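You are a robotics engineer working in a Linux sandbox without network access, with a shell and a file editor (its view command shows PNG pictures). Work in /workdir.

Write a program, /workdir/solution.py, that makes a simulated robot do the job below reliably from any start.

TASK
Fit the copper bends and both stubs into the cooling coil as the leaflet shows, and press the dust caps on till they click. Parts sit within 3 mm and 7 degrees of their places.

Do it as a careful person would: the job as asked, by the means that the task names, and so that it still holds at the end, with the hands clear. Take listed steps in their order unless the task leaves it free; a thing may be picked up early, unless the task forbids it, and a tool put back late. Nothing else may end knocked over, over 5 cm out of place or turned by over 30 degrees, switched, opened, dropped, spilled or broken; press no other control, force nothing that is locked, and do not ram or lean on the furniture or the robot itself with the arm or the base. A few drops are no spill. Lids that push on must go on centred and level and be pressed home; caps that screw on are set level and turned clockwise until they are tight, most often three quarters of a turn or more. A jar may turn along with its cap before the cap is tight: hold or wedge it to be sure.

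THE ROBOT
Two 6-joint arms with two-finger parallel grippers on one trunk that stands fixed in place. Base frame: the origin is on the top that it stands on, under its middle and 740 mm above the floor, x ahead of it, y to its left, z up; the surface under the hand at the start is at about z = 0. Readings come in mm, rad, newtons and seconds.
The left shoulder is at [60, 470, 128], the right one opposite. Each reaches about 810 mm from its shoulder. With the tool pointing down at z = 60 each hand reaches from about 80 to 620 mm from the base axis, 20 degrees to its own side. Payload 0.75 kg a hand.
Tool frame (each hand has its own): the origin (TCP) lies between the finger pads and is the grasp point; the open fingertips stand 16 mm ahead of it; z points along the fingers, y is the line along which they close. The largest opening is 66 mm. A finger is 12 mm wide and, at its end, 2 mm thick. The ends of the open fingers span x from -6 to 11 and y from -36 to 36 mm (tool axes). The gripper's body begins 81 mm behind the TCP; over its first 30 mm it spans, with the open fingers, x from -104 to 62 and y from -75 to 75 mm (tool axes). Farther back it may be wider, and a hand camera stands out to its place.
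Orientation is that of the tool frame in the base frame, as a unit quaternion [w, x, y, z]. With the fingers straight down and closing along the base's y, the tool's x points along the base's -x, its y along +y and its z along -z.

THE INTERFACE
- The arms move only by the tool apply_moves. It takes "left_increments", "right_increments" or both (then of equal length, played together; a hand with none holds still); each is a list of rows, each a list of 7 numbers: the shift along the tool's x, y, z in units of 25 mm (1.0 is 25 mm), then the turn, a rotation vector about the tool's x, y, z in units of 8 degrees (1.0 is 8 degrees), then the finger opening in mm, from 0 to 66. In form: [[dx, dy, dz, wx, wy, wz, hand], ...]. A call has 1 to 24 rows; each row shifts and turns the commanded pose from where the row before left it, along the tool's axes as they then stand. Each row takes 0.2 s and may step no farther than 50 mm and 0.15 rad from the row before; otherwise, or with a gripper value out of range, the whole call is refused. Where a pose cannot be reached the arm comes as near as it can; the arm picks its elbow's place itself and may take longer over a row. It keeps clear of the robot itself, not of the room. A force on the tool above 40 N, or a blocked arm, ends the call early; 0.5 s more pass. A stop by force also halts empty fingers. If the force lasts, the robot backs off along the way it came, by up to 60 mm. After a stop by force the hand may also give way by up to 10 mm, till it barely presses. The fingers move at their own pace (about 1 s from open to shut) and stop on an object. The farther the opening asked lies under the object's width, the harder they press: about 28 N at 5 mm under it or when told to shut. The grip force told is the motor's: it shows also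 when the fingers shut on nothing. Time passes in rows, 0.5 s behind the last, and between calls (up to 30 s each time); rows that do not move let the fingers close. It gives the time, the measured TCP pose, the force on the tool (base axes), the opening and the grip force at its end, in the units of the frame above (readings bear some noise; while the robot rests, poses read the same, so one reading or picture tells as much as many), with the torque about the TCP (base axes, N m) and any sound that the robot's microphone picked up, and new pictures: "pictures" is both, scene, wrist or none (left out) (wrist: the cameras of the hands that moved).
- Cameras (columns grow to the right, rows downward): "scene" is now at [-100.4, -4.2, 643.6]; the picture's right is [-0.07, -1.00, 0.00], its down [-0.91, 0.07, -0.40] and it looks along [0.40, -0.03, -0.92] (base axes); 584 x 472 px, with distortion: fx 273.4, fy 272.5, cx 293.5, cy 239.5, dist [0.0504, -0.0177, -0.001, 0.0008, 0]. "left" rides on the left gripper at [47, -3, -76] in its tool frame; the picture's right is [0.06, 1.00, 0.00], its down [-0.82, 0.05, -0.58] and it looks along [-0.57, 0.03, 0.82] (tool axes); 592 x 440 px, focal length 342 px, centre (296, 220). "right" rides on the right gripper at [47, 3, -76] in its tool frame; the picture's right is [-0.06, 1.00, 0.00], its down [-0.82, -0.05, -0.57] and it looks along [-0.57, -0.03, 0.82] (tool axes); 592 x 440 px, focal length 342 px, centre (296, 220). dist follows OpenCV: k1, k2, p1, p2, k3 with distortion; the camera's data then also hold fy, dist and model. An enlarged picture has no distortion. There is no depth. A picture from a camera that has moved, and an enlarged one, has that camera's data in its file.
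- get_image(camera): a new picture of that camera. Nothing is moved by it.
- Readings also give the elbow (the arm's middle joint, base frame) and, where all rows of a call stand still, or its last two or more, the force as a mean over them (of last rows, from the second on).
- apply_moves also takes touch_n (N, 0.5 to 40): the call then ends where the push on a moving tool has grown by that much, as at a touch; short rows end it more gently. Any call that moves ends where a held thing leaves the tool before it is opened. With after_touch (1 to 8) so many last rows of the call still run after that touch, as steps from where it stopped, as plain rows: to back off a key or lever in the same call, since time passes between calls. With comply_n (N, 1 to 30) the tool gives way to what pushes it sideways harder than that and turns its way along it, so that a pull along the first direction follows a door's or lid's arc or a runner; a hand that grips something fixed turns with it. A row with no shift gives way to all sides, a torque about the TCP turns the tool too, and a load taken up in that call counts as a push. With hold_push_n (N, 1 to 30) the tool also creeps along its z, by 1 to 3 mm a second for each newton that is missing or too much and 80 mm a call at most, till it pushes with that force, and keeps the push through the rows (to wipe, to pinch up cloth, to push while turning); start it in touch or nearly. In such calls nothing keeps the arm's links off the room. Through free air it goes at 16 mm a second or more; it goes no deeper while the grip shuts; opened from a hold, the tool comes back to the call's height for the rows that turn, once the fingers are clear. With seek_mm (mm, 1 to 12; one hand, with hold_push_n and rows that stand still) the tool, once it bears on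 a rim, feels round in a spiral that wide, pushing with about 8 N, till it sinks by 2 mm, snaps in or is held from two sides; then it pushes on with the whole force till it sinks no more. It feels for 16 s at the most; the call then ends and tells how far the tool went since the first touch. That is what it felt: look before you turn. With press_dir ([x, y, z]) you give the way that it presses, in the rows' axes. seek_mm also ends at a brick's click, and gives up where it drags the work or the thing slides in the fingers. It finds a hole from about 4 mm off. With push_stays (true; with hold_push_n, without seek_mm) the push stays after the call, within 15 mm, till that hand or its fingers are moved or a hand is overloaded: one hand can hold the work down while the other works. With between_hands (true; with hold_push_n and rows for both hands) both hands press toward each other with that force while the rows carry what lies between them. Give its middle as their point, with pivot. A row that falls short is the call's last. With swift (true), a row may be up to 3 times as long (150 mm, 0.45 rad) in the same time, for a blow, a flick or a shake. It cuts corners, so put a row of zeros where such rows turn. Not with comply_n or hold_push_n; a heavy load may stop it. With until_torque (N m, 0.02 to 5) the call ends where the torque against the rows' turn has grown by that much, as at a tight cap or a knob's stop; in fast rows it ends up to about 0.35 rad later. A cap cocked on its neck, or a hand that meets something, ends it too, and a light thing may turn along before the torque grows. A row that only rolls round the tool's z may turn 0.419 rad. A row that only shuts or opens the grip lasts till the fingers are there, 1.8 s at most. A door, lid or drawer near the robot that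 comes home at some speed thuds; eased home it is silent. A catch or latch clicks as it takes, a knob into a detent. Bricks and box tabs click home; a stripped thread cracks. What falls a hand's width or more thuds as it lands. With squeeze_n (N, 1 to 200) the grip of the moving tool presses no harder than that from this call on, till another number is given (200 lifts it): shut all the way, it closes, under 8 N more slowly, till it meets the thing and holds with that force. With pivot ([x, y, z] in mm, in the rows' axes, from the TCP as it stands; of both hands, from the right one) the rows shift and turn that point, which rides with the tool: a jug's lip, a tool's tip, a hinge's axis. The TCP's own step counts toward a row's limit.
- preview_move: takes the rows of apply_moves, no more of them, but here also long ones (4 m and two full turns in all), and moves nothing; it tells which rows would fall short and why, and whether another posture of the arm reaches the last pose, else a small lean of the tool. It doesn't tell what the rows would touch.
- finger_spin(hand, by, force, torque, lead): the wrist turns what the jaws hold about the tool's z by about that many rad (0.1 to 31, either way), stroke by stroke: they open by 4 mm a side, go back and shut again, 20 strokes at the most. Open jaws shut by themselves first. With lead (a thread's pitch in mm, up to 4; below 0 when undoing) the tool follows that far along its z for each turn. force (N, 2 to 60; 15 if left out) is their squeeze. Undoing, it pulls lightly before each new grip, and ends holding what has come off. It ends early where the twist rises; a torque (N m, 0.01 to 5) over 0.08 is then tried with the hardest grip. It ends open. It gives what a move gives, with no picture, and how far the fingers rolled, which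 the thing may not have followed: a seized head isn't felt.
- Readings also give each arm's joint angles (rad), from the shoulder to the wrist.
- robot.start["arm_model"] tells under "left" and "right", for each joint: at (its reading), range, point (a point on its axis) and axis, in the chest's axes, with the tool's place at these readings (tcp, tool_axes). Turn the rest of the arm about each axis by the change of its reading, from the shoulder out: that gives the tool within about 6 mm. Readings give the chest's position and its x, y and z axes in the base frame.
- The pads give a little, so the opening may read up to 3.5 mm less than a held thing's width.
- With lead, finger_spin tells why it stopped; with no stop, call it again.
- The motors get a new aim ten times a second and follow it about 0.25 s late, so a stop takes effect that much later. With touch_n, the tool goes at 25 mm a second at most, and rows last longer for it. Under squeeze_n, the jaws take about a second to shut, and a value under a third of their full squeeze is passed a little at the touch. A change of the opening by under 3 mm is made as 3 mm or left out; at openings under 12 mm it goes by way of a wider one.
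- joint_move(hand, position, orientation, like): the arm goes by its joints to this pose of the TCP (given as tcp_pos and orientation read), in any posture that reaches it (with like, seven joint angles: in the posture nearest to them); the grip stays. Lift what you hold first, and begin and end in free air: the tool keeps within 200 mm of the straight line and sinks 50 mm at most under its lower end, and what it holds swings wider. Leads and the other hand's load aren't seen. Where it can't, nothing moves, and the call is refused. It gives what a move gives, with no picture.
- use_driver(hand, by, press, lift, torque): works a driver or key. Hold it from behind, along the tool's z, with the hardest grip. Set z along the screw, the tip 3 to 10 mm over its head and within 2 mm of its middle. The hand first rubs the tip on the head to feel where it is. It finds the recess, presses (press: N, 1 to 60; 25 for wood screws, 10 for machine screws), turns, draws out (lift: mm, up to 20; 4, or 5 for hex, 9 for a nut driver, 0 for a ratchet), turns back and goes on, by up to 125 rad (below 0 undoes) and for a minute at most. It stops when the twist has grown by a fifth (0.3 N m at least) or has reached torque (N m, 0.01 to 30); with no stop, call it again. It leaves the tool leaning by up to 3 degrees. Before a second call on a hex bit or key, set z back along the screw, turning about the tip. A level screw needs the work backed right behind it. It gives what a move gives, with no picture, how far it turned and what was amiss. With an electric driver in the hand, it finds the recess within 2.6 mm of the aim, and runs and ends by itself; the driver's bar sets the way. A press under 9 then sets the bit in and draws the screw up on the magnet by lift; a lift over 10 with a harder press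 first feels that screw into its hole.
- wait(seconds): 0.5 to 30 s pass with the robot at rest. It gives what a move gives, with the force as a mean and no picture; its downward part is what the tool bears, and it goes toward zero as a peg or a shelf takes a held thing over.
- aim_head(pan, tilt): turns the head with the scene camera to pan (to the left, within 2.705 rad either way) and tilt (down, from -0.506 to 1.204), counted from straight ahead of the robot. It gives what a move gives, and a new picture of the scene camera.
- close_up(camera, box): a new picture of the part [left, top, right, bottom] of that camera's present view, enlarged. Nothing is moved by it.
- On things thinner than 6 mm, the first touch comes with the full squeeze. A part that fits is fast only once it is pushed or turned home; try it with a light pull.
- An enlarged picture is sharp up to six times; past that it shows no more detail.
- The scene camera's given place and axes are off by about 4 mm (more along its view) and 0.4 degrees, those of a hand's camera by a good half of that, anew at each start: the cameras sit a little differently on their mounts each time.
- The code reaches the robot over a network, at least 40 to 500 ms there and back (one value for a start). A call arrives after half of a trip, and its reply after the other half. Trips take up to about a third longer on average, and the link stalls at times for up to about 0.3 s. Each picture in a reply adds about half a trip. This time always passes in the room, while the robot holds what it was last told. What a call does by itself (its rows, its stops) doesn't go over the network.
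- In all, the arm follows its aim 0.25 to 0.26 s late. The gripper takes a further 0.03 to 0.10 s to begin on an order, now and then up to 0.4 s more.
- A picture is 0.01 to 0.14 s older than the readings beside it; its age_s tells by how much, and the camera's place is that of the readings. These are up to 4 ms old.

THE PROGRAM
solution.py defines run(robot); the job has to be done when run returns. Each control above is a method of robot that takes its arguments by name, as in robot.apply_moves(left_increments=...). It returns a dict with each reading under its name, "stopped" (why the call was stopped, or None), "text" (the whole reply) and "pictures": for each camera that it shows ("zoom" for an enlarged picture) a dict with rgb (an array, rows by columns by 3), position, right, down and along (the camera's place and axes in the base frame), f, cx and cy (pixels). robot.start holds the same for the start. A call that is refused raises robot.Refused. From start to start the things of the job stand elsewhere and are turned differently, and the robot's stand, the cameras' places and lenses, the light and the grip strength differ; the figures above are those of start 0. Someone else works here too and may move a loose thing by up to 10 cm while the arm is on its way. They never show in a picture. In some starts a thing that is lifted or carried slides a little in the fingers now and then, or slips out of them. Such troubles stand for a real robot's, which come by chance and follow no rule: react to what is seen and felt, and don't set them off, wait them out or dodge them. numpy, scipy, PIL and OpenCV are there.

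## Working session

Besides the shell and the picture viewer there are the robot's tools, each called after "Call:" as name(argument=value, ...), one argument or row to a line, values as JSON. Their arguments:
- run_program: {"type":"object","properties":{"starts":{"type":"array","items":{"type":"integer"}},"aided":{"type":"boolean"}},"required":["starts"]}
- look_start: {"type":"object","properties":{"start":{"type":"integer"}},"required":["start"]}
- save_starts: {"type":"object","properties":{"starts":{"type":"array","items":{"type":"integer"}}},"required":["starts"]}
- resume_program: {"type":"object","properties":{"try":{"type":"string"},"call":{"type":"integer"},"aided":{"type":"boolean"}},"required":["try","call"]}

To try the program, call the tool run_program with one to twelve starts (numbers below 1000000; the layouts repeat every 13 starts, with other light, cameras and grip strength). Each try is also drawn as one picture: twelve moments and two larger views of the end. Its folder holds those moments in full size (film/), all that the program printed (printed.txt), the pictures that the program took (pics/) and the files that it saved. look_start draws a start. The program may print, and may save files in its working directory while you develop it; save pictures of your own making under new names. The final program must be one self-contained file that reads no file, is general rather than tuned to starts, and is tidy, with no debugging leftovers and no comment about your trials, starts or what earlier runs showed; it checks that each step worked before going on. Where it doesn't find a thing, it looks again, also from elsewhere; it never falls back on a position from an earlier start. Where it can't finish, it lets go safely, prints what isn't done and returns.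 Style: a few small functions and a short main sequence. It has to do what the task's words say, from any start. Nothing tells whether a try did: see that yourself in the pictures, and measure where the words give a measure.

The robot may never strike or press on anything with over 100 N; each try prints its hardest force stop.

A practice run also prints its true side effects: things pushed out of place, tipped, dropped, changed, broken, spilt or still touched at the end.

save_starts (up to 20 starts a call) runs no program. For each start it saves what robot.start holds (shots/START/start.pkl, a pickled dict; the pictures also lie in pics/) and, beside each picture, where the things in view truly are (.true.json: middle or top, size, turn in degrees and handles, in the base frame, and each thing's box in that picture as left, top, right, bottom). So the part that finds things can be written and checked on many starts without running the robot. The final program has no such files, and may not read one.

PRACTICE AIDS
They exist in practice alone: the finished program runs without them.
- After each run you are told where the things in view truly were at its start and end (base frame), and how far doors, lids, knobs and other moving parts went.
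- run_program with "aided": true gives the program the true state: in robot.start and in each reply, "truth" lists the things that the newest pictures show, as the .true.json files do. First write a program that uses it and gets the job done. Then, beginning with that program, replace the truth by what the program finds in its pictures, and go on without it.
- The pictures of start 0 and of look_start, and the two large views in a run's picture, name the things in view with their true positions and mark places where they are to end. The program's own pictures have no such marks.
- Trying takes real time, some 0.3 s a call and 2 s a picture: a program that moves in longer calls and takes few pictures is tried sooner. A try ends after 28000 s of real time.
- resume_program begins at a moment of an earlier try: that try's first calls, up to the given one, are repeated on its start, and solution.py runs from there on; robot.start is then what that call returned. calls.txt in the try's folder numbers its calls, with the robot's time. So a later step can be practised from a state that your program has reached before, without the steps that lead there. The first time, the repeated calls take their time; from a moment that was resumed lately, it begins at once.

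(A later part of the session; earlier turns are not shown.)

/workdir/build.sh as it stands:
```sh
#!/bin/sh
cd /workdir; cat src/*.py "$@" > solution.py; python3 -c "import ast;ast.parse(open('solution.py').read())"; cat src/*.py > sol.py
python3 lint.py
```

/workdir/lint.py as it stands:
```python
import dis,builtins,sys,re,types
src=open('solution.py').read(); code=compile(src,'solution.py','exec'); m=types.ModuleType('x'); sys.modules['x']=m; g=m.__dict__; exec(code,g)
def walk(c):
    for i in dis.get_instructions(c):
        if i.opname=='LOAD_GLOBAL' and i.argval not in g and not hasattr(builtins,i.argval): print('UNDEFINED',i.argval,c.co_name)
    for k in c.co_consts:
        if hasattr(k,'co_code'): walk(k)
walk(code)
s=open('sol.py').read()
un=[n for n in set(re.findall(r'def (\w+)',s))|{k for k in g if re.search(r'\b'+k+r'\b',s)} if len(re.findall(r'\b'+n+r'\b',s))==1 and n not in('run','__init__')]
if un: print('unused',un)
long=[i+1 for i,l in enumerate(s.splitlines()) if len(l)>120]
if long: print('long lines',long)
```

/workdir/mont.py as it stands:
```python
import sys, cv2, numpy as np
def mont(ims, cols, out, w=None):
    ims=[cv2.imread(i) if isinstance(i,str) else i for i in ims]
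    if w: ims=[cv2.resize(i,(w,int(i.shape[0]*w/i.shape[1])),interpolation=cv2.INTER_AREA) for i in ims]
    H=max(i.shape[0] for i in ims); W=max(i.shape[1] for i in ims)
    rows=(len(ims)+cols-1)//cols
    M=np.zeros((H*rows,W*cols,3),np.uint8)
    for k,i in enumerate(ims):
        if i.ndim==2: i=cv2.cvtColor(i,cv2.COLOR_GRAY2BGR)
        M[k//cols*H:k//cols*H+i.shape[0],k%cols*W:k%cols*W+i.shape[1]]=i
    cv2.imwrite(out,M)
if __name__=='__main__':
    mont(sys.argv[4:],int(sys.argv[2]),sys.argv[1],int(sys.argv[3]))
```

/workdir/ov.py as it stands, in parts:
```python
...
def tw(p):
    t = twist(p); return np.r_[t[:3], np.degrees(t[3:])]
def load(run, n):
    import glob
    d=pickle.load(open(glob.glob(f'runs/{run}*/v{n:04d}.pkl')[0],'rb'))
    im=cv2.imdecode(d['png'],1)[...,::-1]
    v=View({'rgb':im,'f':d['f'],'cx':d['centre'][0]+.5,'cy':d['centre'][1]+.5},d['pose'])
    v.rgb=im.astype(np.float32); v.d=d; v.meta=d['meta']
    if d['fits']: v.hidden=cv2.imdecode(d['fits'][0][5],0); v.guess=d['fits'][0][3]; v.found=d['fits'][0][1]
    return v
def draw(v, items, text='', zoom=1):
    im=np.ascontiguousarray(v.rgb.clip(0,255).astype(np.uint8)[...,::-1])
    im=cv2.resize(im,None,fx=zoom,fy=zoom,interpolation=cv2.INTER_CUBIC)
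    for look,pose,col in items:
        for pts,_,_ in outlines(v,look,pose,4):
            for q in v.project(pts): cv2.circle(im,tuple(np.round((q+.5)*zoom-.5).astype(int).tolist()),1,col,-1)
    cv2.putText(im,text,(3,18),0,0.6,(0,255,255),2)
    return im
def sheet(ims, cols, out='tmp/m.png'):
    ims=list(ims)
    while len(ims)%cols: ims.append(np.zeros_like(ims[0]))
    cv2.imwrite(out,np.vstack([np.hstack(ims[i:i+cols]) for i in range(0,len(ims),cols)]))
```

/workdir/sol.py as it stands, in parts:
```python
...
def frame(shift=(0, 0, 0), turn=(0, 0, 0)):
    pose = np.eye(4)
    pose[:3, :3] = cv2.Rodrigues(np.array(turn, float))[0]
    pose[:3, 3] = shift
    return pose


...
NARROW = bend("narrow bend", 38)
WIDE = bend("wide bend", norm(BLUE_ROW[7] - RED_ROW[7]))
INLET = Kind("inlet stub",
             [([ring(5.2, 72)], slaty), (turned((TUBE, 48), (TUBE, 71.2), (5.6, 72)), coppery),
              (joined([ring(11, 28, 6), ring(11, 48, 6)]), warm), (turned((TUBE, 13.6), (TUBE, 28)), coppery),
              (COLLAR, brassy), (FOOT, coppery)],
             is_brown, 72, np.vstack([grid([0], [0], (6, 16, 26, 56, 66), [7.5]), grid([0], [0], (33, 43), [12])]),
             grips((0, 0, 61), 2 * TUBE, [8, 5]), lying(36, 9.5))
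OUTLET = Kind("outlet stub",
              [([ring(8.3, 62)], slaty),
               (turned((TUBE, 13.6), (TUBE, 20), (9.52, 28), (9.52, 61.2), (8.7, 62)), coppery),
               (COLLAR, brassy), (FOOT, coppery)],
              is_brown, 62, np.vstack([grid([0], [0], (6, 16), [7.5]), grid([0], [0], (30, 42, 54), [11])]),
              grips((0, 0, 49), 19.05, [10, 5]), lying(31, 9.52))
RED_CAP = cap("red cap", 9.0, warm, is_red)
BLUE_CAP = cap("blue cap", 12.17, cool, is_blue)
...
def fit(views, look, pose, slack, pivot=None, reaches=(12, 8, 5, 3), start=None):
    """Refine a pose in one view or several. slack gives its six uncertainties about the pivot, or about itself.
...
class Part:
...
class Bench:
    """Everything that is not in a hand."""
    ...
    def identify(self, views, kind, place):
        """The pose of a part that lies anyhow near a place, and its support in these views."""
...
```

```bash
cd /workdir && cat src/e_hand.py
```

```text
# ---------------------------------------------------------------- what one hand can do

HOVER = 40      # how far above a grip or a seat the straight way down begins
GAPE = 20       # how much wider than a part the fingers open
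TRIALS = [(0, 0), (0, 0), (1, 0), (-1, 0), (0, 0), (0, 1), (0, -1), (2, 0), (-2, 0)]    # sideways, if a part catches


def backed(tool, height):
    """A tool's pose, drawn back along the fingers till it is that much higher."""
    return tool @ frame((0, 0, height / min(tool[2, 2], -0.5)))


class Hand(Arm):
    """An arm that knows the bench."""

    def __init__(self, robot, name, bench):
        super().__init__(robot, name)
        self.bench, self.chance = bench, np.random.default_rng(0)
        self.home = self.solve(pointing_down((290, 500 * self.side, 300), np.pi))

    # -- getting about

    def climb(self, joints, height):
        """Two stops on the way up to a height: straight up as far as that goes, then by the shoulder."""
        tool = self.tool_at(joints)
        for rise in np.arange(15, height - tool[2, 3] + 15, 15):
            higher = self.solve(raised(tool, rise), 0.05)
            if higher is None:
                break
            joints = higher
        top = joints.copy()
        while self.tool_at(top)[2, 3] < height and top[1] > joints[1] - 0.6:
            top[1] -= 0.03
        return joints, top

    def leeway(self, stops):
        """By how much a way keeps its distance, which may be less at its ends, and its smallest gap."""
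        way = np.vstack([np.linspace(a, b, int(abs(b - a).max() / 0.06) + 2) for a, b in zip(stops, stops[1:])])
        balls = np.array([self.balls(joints, self.opening) for joints in way])
        if self.part:
            load = [moved(self.tool_at(joints) @ self.in_hand, self.part.kind.balls) for joints in way]
            balls = np.hstack([balls, load])
        gaps = np.array([self.bench.clearance(b) for b in balls])
        allowed = [gaps[end] - 3 + 0.2 * norm((balls - balls[end])[..., :2], axis=2).mean(1) for end in (0, -1)]
        return (gaps - np.clip(np.min(allowed, 0), None, 25)).min(), gaps.min()

    def travel(self, goal):
        """Go up, across and down to these joints, by the lowest way that is clear."""
        ways = []
        for height in (0, 130, 180, 210, 240, 280, 330, 400):
            stops = [self.joints, *self.climb(self.joints, height), *self.climb(goal, height)[::-1], goal]
            ways.append((stops, self.leeway(stops)[0]))
            if ways[-1][1] > 0:
                break
        stops, leeway = best(ways)
        if leeway < -12:
            raise Trouble(f"there is no clear way for the {self.name} arm")
        for leg, (start, stop) in enumerate(zip(stops, stops[1:])):
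            if np.allclose(start, stop):
                continue
            if leg in (0, 4):
                self.glide(self.tool_at(stop), 14)
            else:
                self.swing(stop)

    def park(self):
        if self.bench.coil is None:
            self.swing(self.climb(self.joints, 300)[1])
            self.swing(self.home)
        elif abs(self.joints - self.home).max() > 0.1:
            self.travel(self.home)

    # -- looking

    def vantage(self, point, distance, yaw, lean):
        """The joints for looking at a point from well clear of everything, or None."""
        camera = pointing_down(point, yaw, lean) @ frame(turn=twist(self.mount)[3:]) @ frame((0, 0, -distance))
        joints = self.solve(camera @ inv(self.mount))
        return joints if joints is not None and self.bench.clearance(self.balls(joints, 66)) > 45 else None

    def overlooks(self, point, distance, pitch):
        """The joints for clear looks down at a point, from all the sides that the arm reaches."""
        def is_clear(joints):
            ray = np.linspace(point, self.camera_at(joints, self.errors)[:3, 3], 30)[4:]
            return self.bench.clearance(np.c_[ray, np.full(len(ray), 10)], self.bench.parts) > 0

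        stops = [self.vantage(point, distance, yaw, (0, pitch, 0)) for yaw in np.arange(0, 6.28, 0.3)]
        return sorted(filter(is_clear, (joints for joints in stops if joints is not None)), key=lambda joints: joints[5])

    def scan(self, point):
        """Look for missing parts round a point. Returns places that need a closer look, or None if out of reach."""
        stops = self.overlooks(point, 300, 0.5) or self.overlooks(point, 300, 0.1)
        if not stops:
            return None
        self.travel(min(stops, key=lambda joints: abs(joints[5])))
        self.set_opening(66)
        return self.bench.spot(self.hide_hand(self.view().balanced()))

    def examine(self, place):
        """Look at a place from three sides for a missing part that lies anyhow. Tells whether the arm got there."""
        stops = self.overlooks(place, 230, 0.15) or self.overlooks(place, 280, 0.4)
        if len(stops) < 4:
            return False
        views = []
        for side in (1, 3.5, 6):
            self.travel(stops[int(len(stops) * (side + self.chance.uniform(-0.5, 0.5)) / 7)])
            self.set_opening(66)
            views.append(self.hide_hand(self.view(np.array([place]), 70).balanced()))
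        kinds = dict.fromkeys(self.bench.missing())
        kind, pose, support = best((kind, *self.bench.identify(views, kind, place)) for kind in kinds)
        if support > 0.6:
            self.bench.parts.append(Part(kind, pose))
        return True

    def calibrate(self):
        """Look at the coil from many sides, and learn the arm's errors from where it appears."""
        if not self.find_mount():
            print(f"The {self.name} camera's place on the hand is taken as given.")
        tries = self.chance.uniform((-150, 170, -np.pi, -0.3, -0.3), (150, 260, np.pi, 0.3, 0.3), (400, 5))
        stops = (self.vantage(moved(self.bench.coil, (x, 0, SOCKET_TOP)), distance, yaw, (roll, pitch, 0))
                 for x, distance, yaw, roll, pitch in tries)
        stops = sorted(islice((joints for joints in stops if joints is not None), 10), key=lambda joints: joints[5])
        pictures, sightings = [], []
        for joints in stops:
            self.travel(joints)
            pictures.append((self.joints, self.hide_hand(self.view())))
        for span, turns in ((60, np.linspace(-0.12, 0.12, 7)), (25, (-0.03, 0, 0.03)), (6, [0])):
            sightings = []
            for joints, view in pictures:
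                view.pose = self.camera_at(joints, self.errors)
                pivot = frame(view.point_at(view.centre, SOCKET_TOP))
                guesses = [pivot @ spin(turn) @ inv(pivot) @ self.bench.coil for turn in turns]
                seen, support = seek(view, COIL, guesses, span, (20, 20, 20, 0.08, 0.08, 0.08))
                if support > 0.6:
                    sightings.append((joints, self.bench.coil @ inv(seen) @ view.pose))
            agreeing = self.learn_errors(sightings) if sightings else 0
        if agreeing < 6:
            raise Trouble(f"the {self.name} hand does not make out the coil")

    def sight_coil(self, near):
        """The small shift from where the coil is known to be to where this hand sees it."""
        view = self.hide_hand(self.view())
        for part in self.bench.parts:
            view.hide(whole(part.look), part.pose, 5)
        seen, support = fit(view, COIL, self.bench.coil, (2, 2, 2, 0.005, 0.005, 0.005), frame(near), (14, 8, 5, 3, 3))
        if support < 0.5 and view.project(near)[1] > 0:
            raise Trouble("the sockets are not where they should be")
        return seen @ inv(self.bench.coil) if support > 0.5 else np.eye(4)

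    def view_of(self, kind, pose, margin):
        """A close-up of a part with so many mm round it."""
        view = self.view(moved(pose, kind.balls[:, :3]), 12 + margin)
        view.hide(fingers(FINGER_HULL, self.opening), self.tool)
        return view

    def sight(self, part, within):
        """Bring a resting part's pose up to date. From afar, a cap that is upside down looks upright."""
        view = self.view_of(part.kind, part.pose, within)
        guesses = [frame(part.pose[:3, 3], (0, 0, turn)) @ frame(-part.pose[:3, 3]) @ part.pose
                   for turn in (0, -0.35, 0.35)]
        span, tilt = within * view.scale(part.pose[:3, 3]), 0.003 if part.pose[2, 2] > 0.9997 else 0.03
        pose, support = seek(view, part.look, guesses, span, (5, 5, 1.5, tilt, tilt, 0.2))
        if part.kind.is_cap:
            flipped = pose @ frame((0, 0, part.kind.height), (np.pi, 0, 0))
            support *= seek(view, part.look, [flipped], span, ON_A_TOP)[1] < support + 0.03
        if support < 0.6:
            raise Trouble(f"the {part.kind.name} is not as it was seen")
        part.pose = pose

    def inspect(self):
        """See how the part sits in the fingers."""
        kind, tool, before = self.part.kind, self.tool, self.tool @ self.in_hand
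        view = self.view_of(kind, before, 8)

        def refined(guess):
            return fit(view, kind.look, before, (3, 0.3, 3, 0.02, 0.02, 0.01), tool, (8, 5, 3, 3), guess)

        def slipped(drop, turn=(0, 0, 0)):
            return slide(view, kind.look, tool @ frame((0, 0, drop), turn) @ self.in_hand, 6 * view.scale(tool[:3, 3]))

        turns = [(0.07, 0, 0), (-0.07, 0, 0), *grid([0], (0.1, -0.1, 0.2, -0.2, 0.35, -0.35), [0])]
        pose, support = best([refined(before)] + [refined(slipped(drop)[0]) for drop in (-3, 0, 3, 7)])
        askew, more_support = refined(best(slipped(drop, turn) for drop in (-3, 0, 4) for turn in turns)[0])
        if more_support > support + 0.05:
            pose, support = askew, more_support
        if support < 0.4:
            raise Trouble(f"the {kind.name} is askew in the fingers")
        self.in_hand = inv(tool) @ pose

    # -- choosing a grip

    def effort(self, tool, opening, ignore, spare):
        """How awkward it is to come down to a pose; infinite where it can't be done."""
        stops, lean = [], np.arccos(np.clip(-tool[2, 2], -1, 1))
        if lean > 1:
            return np.inf
        for pose in (tool, raised(tool, HOVER), backed(tool, HOVER), raised(tool, HOVER / 2)):
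            stops.append(self.solve(pose, spare))
            if stops[-1] is None:
                return np.inf
        gap = self.bench.clearance(np.vstack([self.balls(joints, opening) for joints in stops]), ignore)
        strain = 0.05 * stops[0][5] ** 2 + 2 * max(0, 1.1 - stops[0][2]) + 10 * max(0, lean - 0.5) ** 2
        return strain + 20 / gap if gap > 1 else np.inf

    def easiest(self, kind, pose, hold, opening, ignore=(), spare=0.12):
        """Of the turns that leave a part as it is, the one that is easiest with this hold, and its effort."""
        return min(((turn, self.effort(pose @ turn @ hold, opening, ignore, spare)) for turn in kind.spins),
                   key=lambda choice: choice[1])

    def plan(self, part, seat):
        """The best way to take a part to a seat, as (effort, grip), or (inf, None)."""
        lowest, chosen = np.inf, None
        for grip in sorted(part.kind.grips, key=lambda grip: grip.cost):
            if grip.cost + 1.5 > lowest:
                break
            opening = min(66, grip.width + GAPE)
            turn, effort = self.easiest(part.kind, part.pose, grip.tool, opening, [part])
            if grip.cost + effort < lowest:
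                effort += grip.cost + self.easiest(part.kind, seat, grip.tool, opening, [part])[1]
                if effort < lowest:
                    lowest, chosen = effort, Grip(turn @ grip.tool, grip.width, grip.cost)
        return lowest, chosen

    # -- handling

    def approach(self, part, grip):
        self.travel(self.solve(backed(part.pose @ grip.tool, HOVER)))
        self.set_opening(grip.width + GAPE)
        self.clicked = False

    def pick(self, part, grip):
        hold = grip.tool
        self.approach(part, grip)
        for within, height, tolerance in ((14, 20, 3), (4, 0, 3), (2, 0, 0.7)):
            before = part.pose
            self.sight(part, within)
            if part.kind.is_round:
                hold = spin(-twist(inv(before) @ part.pose)[5]) @ hold
            self.settle(backed(part.pose @ hold, height), tolerance)
        self.in_hand = frame((inv(self.tool) @ part.pose @ hold)[:3, 3] * (1, 0, 1)) @ inv(hold)
        self.set_opening(0)
        if not -4.5 < self.opening - grip.width < 2:
            raise Trouble(f"the fingers did not close on the {part.kind.name}")
        self.part = part
        self.bench.parts.remove(part)
        gripped = self.tool
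        self.glide(raised(gripped, 14), 1.5)
        self.glide(raised(gripped, HOVER), 6)
        self.inspect()

    def carry(self, pose):
        """Bring the part over a pose; returns the turn of it that was chosen."""
        turn, effort = self.easiest(self.part.kind, pose, inv(self.in_hand), self.opening + GAPE / 2, spare=0.04)
        if effort == np.inf:
            raise Trouble(f"the {self.part.kind.name} can't be put there as it is held")
        self.travel(self.solve(raised(pose @ turn, HOVER) @ inv(self.in_hand), 0))
        return turn

    def hold_at(self, pose, within):
        self.settle(pose @ inv(self.in_hand), within, self.in_hand[:3, 3])

    def height_over(self, pose):
        return (self.tool @ self.in_hand - pose)[2, 3]

    def sight_fitted(self, part):
        """Where this hand sees a fitted part, and where that part's seat."""
        seat = self.sight_coil(part.pose[:3, 3]) @ part.pose
        view = self.hide_hand(self.view_of(part.kind, seat, 8))
        if part.kind.is_cap:
            guesses, slack = [slide(view, part.look, seat, 10 * view.scale(seat[:3, 3]))[0]], (3, 3, 2, 0.04, 0.04, 0.01)
        else:
            turns = (0, -0.35, 0.35) if part.kind is INLET else [0]
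            guesses = [raised(seat, height) @ spin(turn) for height in (0, 3, 6, 10) for turn in turns]
            slack = (0.4, 0.4, 4, 0.03, 0.03, 0.3 if part.kind.is_round else 0.01)
        seen, support = best(fit(view, part.look, seat, slack, start=guess) for guess in guesses)
        if support < 0.5:
            raise Trouble(f"the {part.kind.name} is not in its place")
        return seen, seat

    def sight_seat(self, seat):
        """Where this hand sees the seat: in the sockets, or for a cap on its stub."""
        if not self.part.kind.is_cap:
            return self.sight_coil(seat[:3, 3]) @ seat
        stub = min(self.bench.parts, key=lambda part: norm((part.pose - seat)[:2, 3]))
        return frame((self.sight_fitted(stub)[0] @ inv(stub.pose) @ seat - seat)[:3, 3]) @ seat

    def lower(self, target, depth):
        """Lower the part in short steps, so that it never presses hard. Tells whether it has gone well in."""
        self.dip(self.height_over(target) - depth + 4)
        for _ in range(4):
            height = self.height_over(target)
            if height < 1:
                break
            self.glide(raised(target, max(height - 6, -2)) @ inv(self.in_hand), 1.2, free=False)
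            if self.height_over(target) > height - 1:
                break
        self.relax()
        return self.height_over(target) < depth - 5.5

    def insert(self, seat):
        part = self.part
        depth = CAP_DEPTH if part.kind.is_cap else SOCKET_TOP - SOCKET_FLOOR
        seat = seat @ self.carry(seat)
        for offset in TRIALS:
            for height, tolerance in ((10, 3), (4.5, 0.5)):
                self.inspect()
                target = frame((*self.tool[:2, :2] @ offset, 0)) @ self.sight_seat(seat)
                self.hold_at(raised(target, depth + height), tolerance)
            if self.lower(target, depth):
                self.let_go(seat)
                return self.press_home(part)
            self.glide(raised(self.tool, depth + 10 - self.height_over(target)), 2)
        raise Trouble(f"the {part.kind.name} does not go in")

    def press_home(self, part):
        """See that a part is in its place. Till it is, and till a cap has clicked, press on it."""
        for most in (30, 36, 0) if part.kind.is_cap else (9, 15, 0):
            top, place = (moved(pose, (0, 0, part.kind.height)) for pose in self.sight_fitted(part))
            if norm(top - place) < 2.5 and (self.clicked or not part.kind.is_cap or not most):
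                part.fitted = True
                return
            if most:
                self.press(part, top, place, most)
        raise Trouble(f"the {part.kind.name} does not go home")

    def press(self, part, top, place, most):
        """Set the shut fingertips on a part's top, and press it to its place."""
        above, opening = self.tool, self.opening
        tip = (3.7 - 5 * np.clip(20 * above[2, 0], -1, 1), 0, 15.4)
        touching, home = (frame(point - moved(above, tip)) @ above for point in (top, place))
        self.set_opening(0)
        self.settle(raised(touching, 4), 0.8, tip)
        self.glide(raised(touching, -3), 1.2, free=False)
        try:
            self.push(home, tip, most)
        finally:
            part.fitted = part.kind.is_cap and self.clicked
        self.glide(above)
        self.set_opening(opening)

    def set_down(self, spot):
        spot = spot @ self.carry(spot)
        with suppress(Trouble):
            self.inspect()
        self.hold_at(raised(spot, 4), 1.5)
        self.dip(self.height_over(spot) + 3)
        self.relax()
        self.let_go(frame((self.tool @ self.in_hand - spot)[:3, 3] * (1, 1, 0)) @ spot)

    def let_go(self, pose):
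        self.set_opening(self.opening + GAPE)
        self.part.pose = pose
        self.bench.parts.append(self.part)
        self.part = None
        self.glide(backed(self.tool, HOVER - 5), 5)
```

```bash
cd /workdir && cat src/f_job.py; cat dev.py; cat x_slip.py; cat x_full.py
```

```text
# ---------------------------------------------------------------- the job

class Job:
    def __init__(self, robot):
        self.robot, self.bench = robot, Bench()
        self.hands = [Hand(robot, name, self.bench) for name in ("left", "right")]
        self.is_calibrated = False
        self.last_tried = np.zeros(3)

    def use(self, hand):
        """Only one hand is over the bench at a time."""
        for other in self.hands:
            if other is not hand:
                other.park()
        return hand

    def clear_hands(self):
        """Put whatever is held on the bench, and park both hands."""
        for hand in self.hands:
            for spot in self.free_spots([hand]) + self.lying_spots(hand, hand.part.kind) if hand.part else []:
                with suppress(Trouble):
                    if hand.part:
                        hand.set_down(spot)
            if hand.asked_opening == 0 and not hand.part:
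                hand.set_opening(hand.opening + GAPE)
            hand.park()

    def survey(self, pan):
        self.clear_hands()
        return self.bench.survey(plan_view(self.robot, pan))

    def take_stock(self, pan):
        """Find everything. The arms' calibration counts once the coil has stood still through it."""
        places = self.survey(pan)
        if not self.is_calibrated:
            coil = self.bench.coil
            for hand in self.hands:
                self.use(hand).calibrate()
            places = self.survey(pan)
            if self.bench.coil is not coil:
                raise Trouble("the coil has been moved")
            self.is_calibrated = True
        self.look_around(places)

    def nearest(self, point):
        return sorted(self.hands, key=lambda hand: norm(hand.shoulder - point))

    def leads(self, places):
        """Places that need a closer look: what the head saw, and what the hands see, first behind the coil."""
        coil = self.bench.coil
        behind = moved(coil, grid((0, 140, -140), [100 * np.sign(coil[0, 1])], [0]))
        for point in [*behind, *grid((120, 330, 520), (-330, -110, 110, 330), [0])]:
            yield from places
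            scans = (self.use(hand).scan(point) for hand in self.nearest(point) if self.bench.missing())
            places = next((seen for seen in scans if seen is not None), [])
        yield from places

    def look_around(self, places):
        """Search with the hands for the parts that the head hasn't made out."""
        fruitless = []
        for place in self.leads(places):
            missing = self.bench.missing()
            if missing and all(norm(place - other) > 30 for other in fruitless):
                any(self.use(hand).examine(place) for hand in self.nearest(place))
                if self.bench.missing() == missing:
                    fruitless.append(np.array(place))

    def candidates(self, kind, seat):
        """The loose parts of a kind; first any that fell, then the one that lies among them as this seat does."""
        parts = sorted((part for part in self.bench.parts if part.kind is kind and not part.fitted),
                       key=lambda part: (inv(self.bench.coil) @ part.pose)[0, 3])
        rank = sum(other is kind and (inv(seat) @ pose)[0, 3] < -1 for other, pose in self.bench.open_steps())
        return sorted(parts, key=lambda part: (abs(part.pose[2, 3] - BLOCK_FLOOR) < 3, abs(parts.index(part) - rank)))

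    def free_spots(self, hands):
        """Clear places on the bench, the best for these hands first."""
        def fault(point):
            gap = self.bench.clearance(np.array([(*point[:2], z, 0) for z in (20, 60, 100)]))
            return max(abs(norm((point - hand.shoulder)[:2]) - 350) for hand in hands) + 4000 / max(gap - 15, 1)

        spots = []
        for point in sorted(grid(range(60, 460, 20), range(-300, 301, 20), [0]), key=fault):
            if len(spots) < 6 and all(norm(point - spot) > 50 for spot in spots):
                spots.append(point)
        return [frame(spot) for spot in spots]

    def lying_spots(self, hand, kind):
        return [spot @ spin(yaw) @ kind.lying for spot in self.free_spots([hand])[:2] for yaw in np.arange(0, 6.28, 0.8)]

    def ways(self, part, seat):
        """Ways to go on with a part, as (effort, hand, grip, spot).

        It goes straight to its seat, or is stood on the bench, or, failing both, is laid where it can be stood up.
        """
        ways = [(effort, hand, grip, None) for hand in self.hands for effort, grip in [hand.plan(part, seat)]]
        if min(way[0] for way in ways) > 4.5:
            for giver, taker in product(self.hands, repeat=2):
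                for spot in self.free_spots([giver, taker]):
                    effort, grip = giver.plan(part, spot)
                    if grip:
                        ways.append((0.6 * (effort + taker.plan(Part(part.kind, spot), seat)[0]) + 1, giver, grip, spot))
        if min(way[0] for way in ways) == np.inf:
            for hand in self.hands:
                for spot in self.lying_spots(hand, part.kind):
                    effort, grip = hand.plan(part, spot)
                    if grip:
                        upright = frame(spot[:3, 3] * (1, 1, 0))
                        ways.append((effort + hand.plan(Part(part.kind, spot), upright)[0], hand, grip, spot))
        return ways

    def advance(self, kind, seat):
        """Fit a part, or else stand it where a hand can take it on more easily. Tells whether it is fitted."""
        for part in self.candidates(kind, seat):
            effort, hand, grip, spot = min(self.ways(part, seat), key=lambda way: way[0])
            self.last_tried = part.pose[:3, 3]
            if effort < np.inf:
                if norm((part.pose - seat)[:3, 3]) < 6 and part.pose[2, 2] > 0.997:
                    with suppress(Trouble):
                        self.use(hand).approach(part, grip)
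                        hand.press_home(part)
                    if part.fitted:
                        return True
                self.use(hand).pick(part, grip)
                if spot is None:
                    hand.insert(seat)
                else:
                    hand.set_down(spot)
                return spot is None
        raise Trouble(f"no {kind.name} is found within reach")

    def fit_all(self):
        for kind, seat in self.bench.open_steps():
            if not any(self.advance(kind, seat) for _ in range(6)):
                raise Trouble(f"the {kind.name} can't be brought to its place")


def run(robot):
    job, setbacks = Job(robot), Counter()
    while job.bench.steps_done() < len(STEPS) and setbacks[job.bench.steps_done()] < 9:
        try:
            job.take_stock(pan=0.0 if job.bench.coil is not None else 0.4 * np.sin(2 * setbacks[0]))
            job.fit_all()
        except (Trouble, robot.Refused) as trouble:
            print(f"Looking again, because {trouble}.")
            setbacks[job.bench.steps_done()] += 1
            job.bench.doubts = [] if setbacks[job.bench.steps_done()] % 2 else [job.last_tried]
    with suppress(Trouble, robot.Refused):
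        job.clear_hands()
    left = [kind.name for kind, _ in STEPS[job.bench.steps_done():]]
    print("Not fitted: " + ", ".join(left) if left else "All parts are fitted.")

# ======== development hooks (not part of the final program)
import pickle as _pk, time as _tm, traceback as _tb
np.set_printoptions(precision=2, suppress=True, linewidth=200)
_LOG = open('log.txt', 'w'); _VIEWS = []; _CALLS = []; _DEPTH = [0]
def L(*a):
    print('  ' * _DEPTH[0] + '[%d]' % len(_CALLS), *a, file=_LOG, flush=True)
def tw(p):
    t = twist(p); return np.r_[t[:3], np.degrees(t[3:])]
class _Proxy:
    def __init__(s, r): s._r = r; s.start = r.start; s.Refused = r.Refused; s.last = r.start
    def __getattr__(s, n):
        def f(**k):
            r = getattr(s._r, n)(**k)
            _CALLS.append((n, k, {a: ({c: {x: y for x, y in p.items() if x != 'rgb'} for c, p in b.items()} if a == 'pictures' else b) for a, b in r.items()}))
            if 'left_tcp_pos' in r: s.last = r
            if r.get('truth'): s.truth = r['truth']
            if r.get('stopped'): L('STOPPED', r['stopped'])
            for line in r.get('text', '').splitlines():
                if any(w in line.lower() for w in ('heard', 'short')): L('TEXT', line[:200])
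            return r
        return f
_fit = fit
def fit(view, look, pose, *a, **k):
    r = _fit(view, look, pose, *a, **k)
    if hasattr(view, 'fits'):
        key = sum(len(s) for s, _ in look)
        if key not in view.fits or view.fits[key][2] <= r[1] or look is COIL: view.fits[key] = (look, r[0], r[1], pose, view.pose, view.hidden.copy())
    return r
def _dc(s, memo):
    v = object.__new__(View); v.__dict__ = {k: x.copy() if isinstance(x, np.ndarray) else x for k, x in s.__dict__.items()}; return v
View.__deepcopy__ = _dc
_view = Arm.view
def _v(s, *a, **k):
    v = _view(s, *a, **k); v.fits = {}; v.no = len(_CALLS); v.meta = dict(arm=s.name, tool=s.tool, joints=s.joints, opening=s.opening, in_hand=s.in_hand if s.part else None)
    _VIEWS.append(v)
    if len(_VIEWS) > 14: _flush(_VIEWS.pop(0))
    return v
Arm.view = _v
def _flush(v):
    im = np.ascontiguousarray(v.rgb.clip(0, 255).astype(np.uint8)[..., ::-1]); raw = cv2.imencode('.png', im)[1]; y = 18; out = []
    for look, pose, sup, guess, vp, hid in v.fits.values():
        v.pose = vp; v.hidden = hid; out.append((look, pose, sup, guess, vp, cv2.imencode('.png', hid)[1]))
        for p, col in ((guess, (255, 0, 255)), (pose, (0, 255, 0))):
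            for pts, _, _ in outlines(v, look, p, 4 if p is pose else 9):
                for q in v.project(pts): cv2.circle(im, tuple(np.round(q).astype(int).tolist()), 1, col, -1)
        cv2.putText(im, '%.2f' % sup, (60, y), 0, 0.6, (0, 255, 255), 2); y += 20
    cv2.putText(im, str(v.no), (3, 18), 0, 0.6, (0, 255, 255), 2)
    cv2.imwrite('v%04d.jpg' % v.no, im)
    _pk.dump(dict(png=raw, f=v.f, centre=v.centre, pose=v.pose, fits=[(next((n for n in ('COIL',) if l is COIL), None) or [(s, t.__name__) for s, t in l], *r) for l, *r in out], meta=v.meta), open('v%04d.pkl' % v.no, 'wb'))
def _wrap(cls, name, show=None, before=None):
    if not hasattr(cls, name): return
    o = getattr(cls, name)
    def f(s, *a, **k):
        b = before(s, *a, **k) if before else None
        _DEPTH[0] += 1
        try: r = o(s, *a, **k)
        except Exception as e:
            _DEPTH[0] -= 1; _PUSH.clear(); _LOW.clear(); L(name, 'RAISED', repr(e)); raise
        _DEPTH[0] -= 1
        if show: L(name, *show(s, r, b, *a, **k))
        return r
    setattr(cls, name, f)
_sup = lambda: ' '.join('%.2f' % f[2] for f in _VIEWS[-1].fits.values())
_wrap(Arm, 'learn_errors', lambda s, r, b, sg: (s.name, r, 'of', len(sg), 'off', np.degrees(s.errors[:9]), 'base', s.errors[9:12], 'rms', np.sqrt(np.mean([tw(inv(s.camera_at(j, s.errors) @ frame((0, 0, 150))) @ c @ frame((0, 0, 150))) ** 2 for j, c in sg], 0))))
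_wrap(Arm, 'settle', lambda s, r, b, tool, within, point=(0, 0, 0): (len(_CALLS) - b, 'calls, miss', moved(s.tool, point) - moved(tool, point), tw(inv(tool) @ s.tool)[3:]), lambda s, *a, **k: len(_CALLS))
_wrap(Arm, 'set_opening', lambda s, r, b, o: (round(o, 1), '->', s.opening))
_wrap(Hand, 'travel', lambda s, r, b, g: (s.name, len(_CALLS) - b, 'calls, to', s.tool[:3, 3].round(), 'miss', s.tool[:3, 3] - s.tool_at(g)[:3, 3], 'q', g), lambda s, *a: len(_CALLS))
_wrap(Hand, 'sight', lambda s, r, b, part, *a, **k: (part.kind.name, _sup(), 'at', part.pose[:3, 3], 'moved', part.pose[:3, 3] - b[:3, 3], tw(inv(b) @ part.pose)[3:]), lambda s, part, *a, **k: part.pose)
_wrap(Hand, 'inspect', lambda s, r, b, *a, **k: (_sup(), 'change', tw(s.in_hand @ inv(b)), 'opening', s.opening), lambda s, *a, **k: s.in_hand)
_wrap(Hand, 'sight_coil', lambda s, r, b, near, *a: (_sup(), moved(r, near) - near, tw(r)[3:]))
_wrap(Hand, 'pick', None, lambda s, part, grip: L('PICK', s.name, part.kind.name, part.pose[:3, 3].round(), 'up %.1f cost %.1f' % (part.pose[2, 2], grip.cost), 'width', grip.width, 'cpu %.0f' % _tm.process_time()))
_wrap(Bench, 'spot', lambda s, r, b, v: ('coil', tw(s.coil), [(p.kind.name[:6], *p.pose[:3, 3].round().astype(int).tolist()) for p in s.parts if not p.fitted], 'missing', [k.name for k in s.missing()], 'leads', np.round(r).tolist()))
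_TG = [None]
def _st(s): return (tw(inv(_TG[0]) @ s.tool @ s.in_hand), 'F', s.robot.last[s.name + '_force'], s.opening) if _TG[0] is not None else ()
def _tgt(s, r, b, seat): _TG[0] = r; return (_sup(), (r - seat)[:3, 3])
_wrap(Hand, 'sight_seat', _tgt)
_wrap(Hand, 'set_down', None, lambda s, spot: _TG.__setitem__(0, spot))
_wrap(Arm, 'dip', lambda s, r, b, d: _st(s))
_play = Arm.play
def _pl(s, aims):
    _play(s, aims)
    if _PUSH: L('  push', moved(s.tool, _PUSH[1]) - moved(*_PUSH), 'F', s.robot.last[s.name + '_force'])
    if _LOW: L('  low', *_st(s))
Arm.play = _pl; _PUSH = []; _LOW = []
_wrap(Arm, 'push', lambda s, r, b, *a: (_PUSH.clear(), s.clicked), lambda s, t, p, m: _PUSH.extend([t, p]))
_wrap(Hand, 'lower', lambda s, r, b, *a: (_LOW.clear(), r)[1:], lambda s, *a: _LOW.append(1))
def _truth(s, pose):
    T = getattr(s.robot, '__dict__', {}).get('truth')
    if T: t = min(T, key=lambda t: norm(np.array(t['centre']) - pose[:3, 3] - (0, 0, 15))); return [t[k] for k in ('name', 'centre', 'yaw', 'tilt', 'foot_top_z')]
_wrap(Hand, 'sight_fitted', lambda s, r, b, part: (part.kind.name, _sup(), tw(inv(r[1]) @ r[0]), _truth(s, part.pose)))
_wrap(Hand, 'press_home', lambda s, r, b, part: ('=====', part.kind.name, _truth(s, part.pose)))
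_ident = Bench.identify
def _id(s, views, kind, place):
    r = _ident(s, views, kind, place); T = getattr(_ROBOT[0], '__dict__', {}).get('truth') or []
    c = moved(r[0], (0, 0, kind.height / 2)); t = min(T, key=lambda t: norm(t['centre'] - c), default=None)
    L('identify', kind.name, np.round(place), '%.2f' % r[1], c.round(), 'tilt %d' % np.degrees(np.arccos(r[0][2, 2])), t and (t['name'][:11], t['centre'], t['tilt']))
    _pk.dump(dict(coil=s.coil, leaflet=s.leaflet, blocks=s.blocks, parts=[(p.kind.name, p.pose) for p in s.parts], views=[v.no for v in views], place=place, truth=T, missing=[k.name for k in s.missing()]), open('id%04d.pkl' % views[-1].no, 'wb'))
    return r
Bench.identify = _id; _ROBOT = [None]
def dev(main):
    def run(robot):
        try: _ROBOT[0] = _Proxy(robot); main(_ROBOT[0])
        except Exception: L(_tb.format_exc()); raise
        finally:
            while _VIEWS: _flush(_VIEWS.pop(0))
            _pk.dump((_CALLS, {k: v for k, v in robot.start.items() if k != 'pictures'}), open('calls.pkl', 'wb'))
    return run
_RNG = [None]; _DONE = set(); _MODE = [None]
def _drop(s):
    L('DROP', _MODE[0], s.part.kind.name, (s.tool @ s.in_hand)[:3, 3].round()); _MODE[0] = None
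    s.set_opening(s.opening + 8)
    held = s.part; s.glide(raised(s.tool, 15), 8); s.set_opening(0)
    s.part = None; s.set_opening(40); raise Trouble('injected')
_pick = Hand.pick; _carry = Hand.carry
def _p(s, part, grip):
    _pick(s, part, grip); rng = _RNG[0]; n = s.bench.steps_done()
    if n not in _DONE:
        _DONE.add(n)
        if rng.random() < (0.45 if n < 7 else 0.7):
            _MODE[0] = rng.choice(['low', 'seat'], p=[0.75, 0.25])
    if _MODE[0] == 'low':
        s.glide(frame((*rng.normal(0, 1.5, 2), rng.uniform(-20, 10))) @ s.tool @ frame(turn=(0, rng.normal(0, 0.04), 0))); _drop(s)
def _c(s, pose):
    r = _carry(s, pose)
    if _MODE[0] == 'seat': _drop(s)
    return r
Hand.pick = _p; Hand.carry = _c
_run = run
def main(robot):
    _RNG[0] = np.random.default_rng(int(abs(robot.start['left_tcp_pos'][0]) * 10 + robot.start['pictures']['scene']['f'] * 100))
    _run(robot)
run = dev(main)
run = dev(run)
```

```bash
cd /workdir && ./build.sh; cat lg.sh ov.py ed.py; ./lg.sh 020_start45 1125 1195 | cut -c1-200
```

```text
long lines [728, 819, 820, 847, 1030, 1212, 1386, 1399]
#!/bin/sh
# lg.sh run_prefix from to [pattern]
awk -v a=$2 -v b=$3 '{match($0,/\[[0-9]+\]/); n=substr($0,RSTART+1,RLENGTH-2)+0; if(n>=a&&n<=b)print}' runs/$1/log.txt | grep -E "${4:-.}" | sed -E 's/ +/ /g; s/\[ /[/g; s/ \]/]/g' | cut -c1-170
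"""offline helpers for saved views"""
import pickle, cv2, numpy as np, importlib
import sol
from sol import *
np.set_printoptions(precision=2, suppress=True, linewidth=200)
def tw(p):
    t = twist(p); return np.r_[t[:3], np.degrees(t[3:])]
def load(run, n):
    import glob
    d=pickle.load(open(glob.glob(f'runs/{run}*/v{n:04d}.pkl')[0],'rb'))
    im=cv2.imdecode(d['png'],1)[...,::-1]
    v=View({'rgb':im,'f':d['f'],'cx':d['centre'][0]+.5,'cy':d['centre'][1]+.5},d['pose'])
    v.rgb=im.astype(np.float32); v.d=d; v.meta=d['meta']
    if d['fits']: v.hidden=cv2.imdecode(d['fits'][0][5],0); v.guess=d['fits'][0][3]; v.found=d['fits'][0][1]
    return v
def draw(v, items, text='', zoom=1):
    im=np.ascontiguousarray(v.rgb.clip(0,255).astype(np.uint8)[...,::-1])
    im=cv2.resize(im,None,fx=zoom,fy=zoom,interpolation=cv2.INTER_CUBIC)
    for look,pose,col in items:
        for pts,_,_ in outlines(v,look,pose,4):
            for q in v.project(pts): cv2.circle(im,tuple(np.round((q+.5)*zoom-.5).astype(int).tolist()),1,col,-1)
    cv2.putText(im,text,(3,18),0,0.6,(0,255,255),2)
    return im
def sheet(ims, cols, out='tmp/m.png'):
    ims=list(ims)
    while len(ims)%cols: ims.append(np.zeros_like(ims[0]))
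    cv2.imwrite(out,np.vstack([np.hstack(ims[i:i+cols]) for i in range(0,len(ims),cols)]))
def sub(path, old, new, n=1):
    s=open(path).read(); assert s.count(old)==n, (path, old, s.count(old))
    open(path,'w').write(s.replace(old,new))
def between(path, a, b, new):
    s=open(path).read(); assert s.count(a)==1,(a,s.count(a)); i=s.index(a); j=s.index(b,i+1) if b else len(s)
    open(path,'w').write(s[:i]+new+s[j:])
A,B,C,D,E,F=['src/%s.py'%n for n in 'a_geometry b_vision c_arm d_bench e_hand f_job'.split()]
 [1129] settle 6 calls, miss [0.42 -0.48 -0.32] [-0.02 0.16 0.16]
 [1130] set_opening 0 -> 24.0
 [1133] inspect 0.83 change [1.65 0.61 -1.74 1.28 0.52 0.69] opening 24.0
[1133] set_down RAISED Trouble("the blue cap can't be put there as it is held")
[1133] set_down RAISED Trouble("the blue cap can't be put there as it is held")
[1133] set_down RAISED Trouble("the blue cap can't be put there as it is held")
[1133] set_down RAISED Trouble("the blue cap can't be put there as it is held")
[1133] set_down RAISED Trouble("the blue cap can't be put there as it is held")
[1133] set_down RAISED Trouble("the blue cap can't be put there as it is held")
[1133] set_down RAISED Trouble("the blue cap can't be put there as it is held")
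[1133] set_down RAISED Trouble("the blue cap can't be put there as it is held")
 [1136] travel right 3 calls, to [105. -128. 61.] miss [2.98 -3.26 0.36] q [1.06 0.06 2.44 1.37 0.8 -2.65]
 [1137] inspect 0.85 change [0.06 0.04 -0.21 0.4 -0.09 0.12] opening 24.0
 [1139] settle 2 calls, miss [-0.62 0.06 -1.89] [0.1 0.49 -0.46]
 [1140] dip [-1.23 -1.54 -0.17 -0.05 1.12 164.91] F [0.2, -3.6, 7.3] 24.0
 [1142] set_opening 44.0 -> 43.5
[1146] travel right 3 calls, to [300. -497. 297.] miss [9.73 6.38 -4.15] q [-0.13 -0.39 1.72 0. 1.81 -0.13]
[1156] spot coil [275.8 18.25 0. -0. -0. -90.62] [('blue c', 90, -124, 0)] missing [] leads []
[1156] PICK left blue cap [90. -124. -0.] up 1.0 cost 0.0 width 24.34 cpu 321
 [1160] travel left 4 calls, to [89. -114. 54.] miss [-0.52 2.69 -4.37] q [1.51 0.73 1.03 0.01 1.18 0.03]
 [1161] set_opening 44.3 -> 44.2
 [1162] sight RAISED Trouble('the blue cap is not as it was seen')
[1162] pick RAISED Trouble('the blue cap is not as it was seen')
[1165] travel left 3 calls, to [300. 496. 303.] miss [1.68 0.51 3.61] q [-0.13 -0.39 1.72 -0. 1.81 -0.13]
[1175] spot coil [275.8 18.25 0. -0. -0. -90.62] [] missing ['blue cap'] leads [[90.0, -123.0, 10.0]]
[1178] travel right 3 calls, to [147. -92. 133.] miss [-1.39 -2.75 0.89] q [1.42 0.1 1.78 -0.15 1.15 -2.35]
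[1179] set_opening 66 -> 65.9
[1182] travel right 2 calls, to [52. -179. 132.] miss [-0.59 0.47 -0.39] q [1.57 -0.06 1.98 0.04 1.35 0.42]
[1183] set_opening 66 -> 65.9
[1185] travel right 1 calls, to [41. -78. 131.] miss [-2.02 -3.56 -1.03] q [1.58 0.13 1.76 0.09 1.16 2.21]
[1186] set_opening 66 -> 65.9
[1187] identify blue cap [90. -123. 10.] 0.89 [91. -126. 12.] tilt 91 ('blue dust c', [88.0, -120.0, 12.0], 92)
[1187] PICK right blue cap [84. -120. 13.] up -0.0 cost 6.8 width 24.34 cpu 340
 [1188] travel right 1 calls, to [112. -163. 62.] miss [-2.44 -3.69 1.41] q [1.08 -0.08 2.44 0.93 0.71 0.97]
 [1189] set_opening 44.3 -> 43.8
 [1190] sight RAISED Trouble('the blue cap is not as it was seen')
[1190] pick RAISED Trouble('the blue cap is not as it was seen')
[1192] travel right 2 calls, to [300. -498. 297.] miss [9.55 5.45 -4.34] q [-0.13 -0.39 1.72 0. 1.81 -0.13]
```

```bash
cd /workdir && ls runs/020_start45 | grep -E '^v(0119|0120|0150|0283|0395|0409|0585|1055|1162|1190|1216|1261)' ; cd runs/020_start45; python3 ../../mont.py ../../tmp/m.png 3 500 v0120.jpg v0283.jpg v0395.jpg v0409.jpg v0585.jpg v1055.jpg v1162.jpg v1190.jpg v1261.jpg
```

```text
v0120.jpg
v0120.pkl
v0150.jpg
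v0150.pkl
v0283.jpg
v0283.pkl
v0395.jpg
v0395.pkl
v0409.jpg
v0409.pkl
v0585.jpg
v0585.pkl
v1055.jpg
v1055.pkl
v1162.jpg
v1162.pkl
v1190.jpg
v1190.pkl
v1216.jpg
v1216.pkl
v1261.jpg
v1261.pkl
```

View /workdir/tmp/m.png

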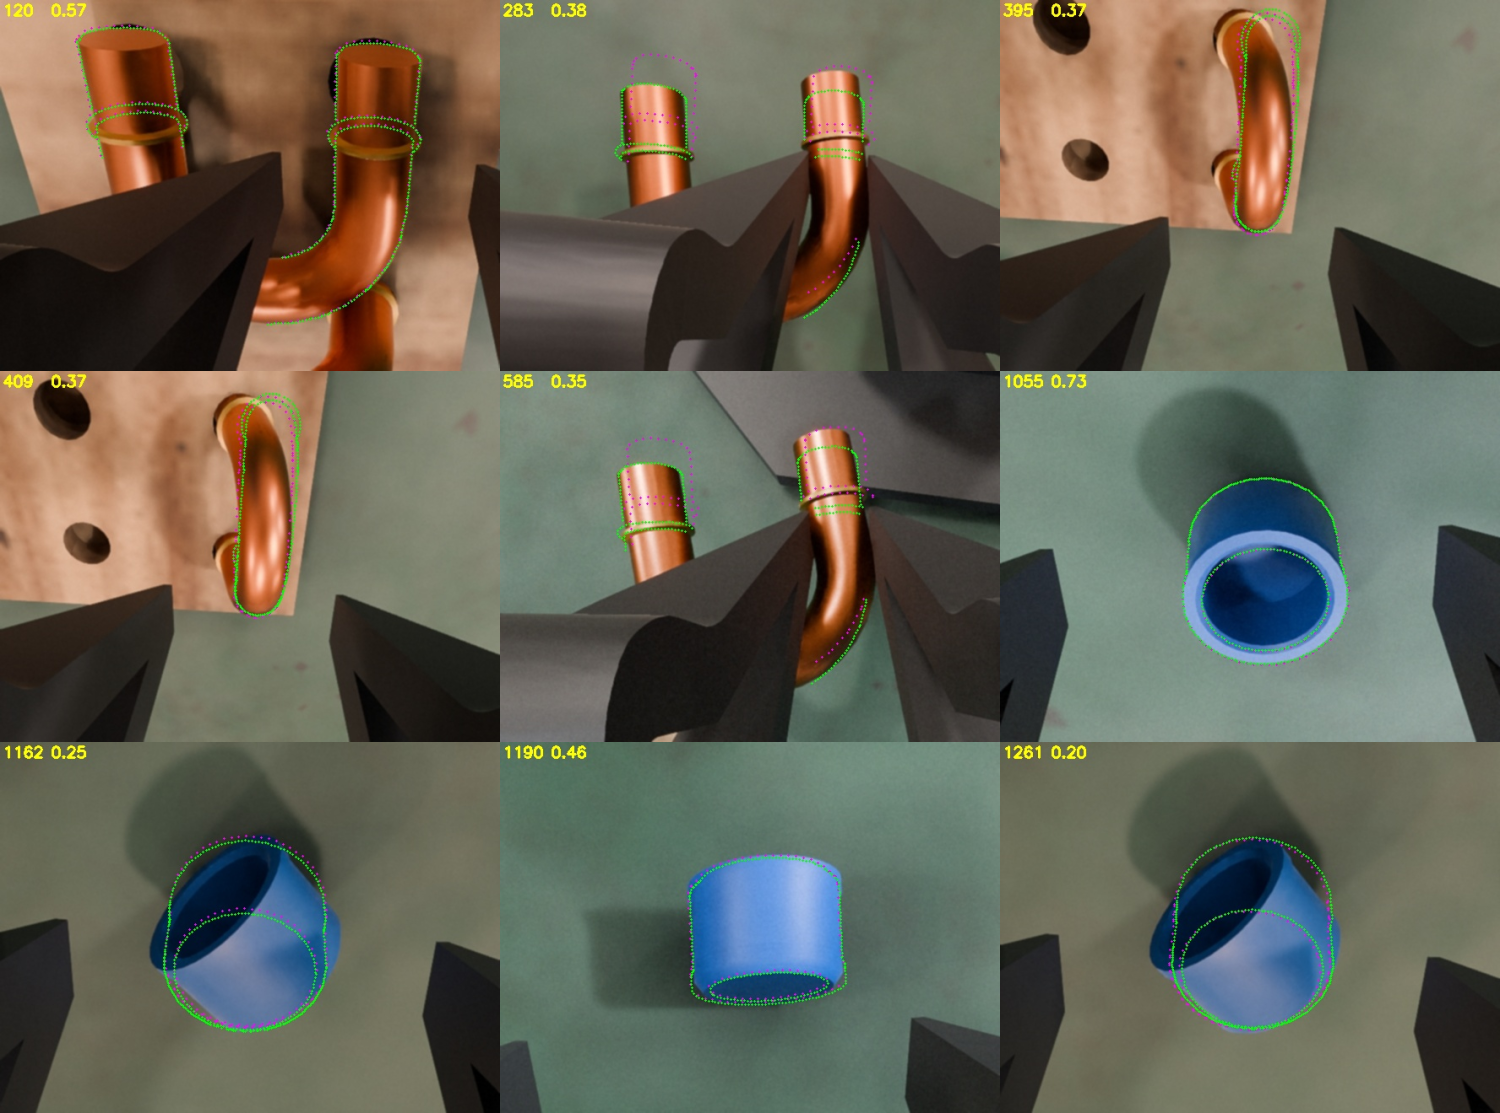

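```bash
cd /workdir && cat > d3.py <<'EOF'
"""replay Bench.identify on saved idNNNN.pkl"""
import sys, glob, time
from ov import *
KINDS={k.name:k for k in (NARROW,WIDE,INLET,OUTLET,RED_CAP,BLUE_CAP)}
def case(run,n):
    d=pickle.load(open(glob.glob(f'runs/{run}*/id{n:04d}.pkl')[0],'rb'))
    b=Bench(); b.coil,b.leaflet,b.blocks=d['coil'],d['leaflet'],d['blocks']; b.parts=[Part(KINDS[k],p) for k,p in d['parts']]
    views=[load(run,i) for i in d['views']]
    return b,views,d
if __name__=='__main__':
    ims=[]
    for run,n,name in [('020_start45',1187,'blue cap'),('020_start45',1213,'blue cap'),('020_start48',1137,'red cap')]:
        b,views,d=case(run,n); kind=KINDS[name]; t=time.time()
        pose,s=b.identify(views,kind,d['place'])
        fl=pose@frame((0,0,kind.height),(np.pi,0,0))
        fl=fit(views,kind.look,fl,(5,5,5,.2,.2,.2),fl@frame((0,0,8.5)),(16,12,10,8,8))[0]
        for p in (pose,fl):
            print(n,tw(p)[:3],p[:3,2],[round(fit(v,kind.look,p,(1,1,1,.01,.01,.01),reaches=(6,4,3))[1],2) for v in views],round(time.time()-t,1))
        ims+=[draw(v,[(kind.look,pose,(0,255,0))],str(n))[70:370,120:470] for v in views]
    sheet(ims,3)
EOF
python3 d3.py
```

```text
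1187 [  84.4  -120.12   12.56] [ 0.73 -0.68 -0.02] [np.float64(0.94), np.float64(0.98), np.float64(0.77)] 1.2
1187 [  96.23 -131.12    9.27] [-0.73  0.68  0.09] [np.float64(0.79), np.float64(0.82), np.float64(0.59)] 1.2
1213 [  84.38 -119.99   12.6 ] [ 0.73 -0.68 -0.02] [np.float64(0.97), np.float64(0.97), np.float64(0.67)] 1.2
1213 [  96.24 -131.04   10.22] [-0.73  0.68  0.03] [np.float64(0.6), np.float64(0.62), np.float64(0.53)] 1.3
1137 [ 35.15 -49.16   9.69] [-0.06  1.   -0.05] [np.float64(0.71), np.float64(0.79), np.float64(0.63)] 1.1
1137 [ 33.75 -33.57   7.04] [ 0.12 -0.98  0.16] [np.float64(0.74), np.float64(0.6), np.float64(0.59)] 1.1
```

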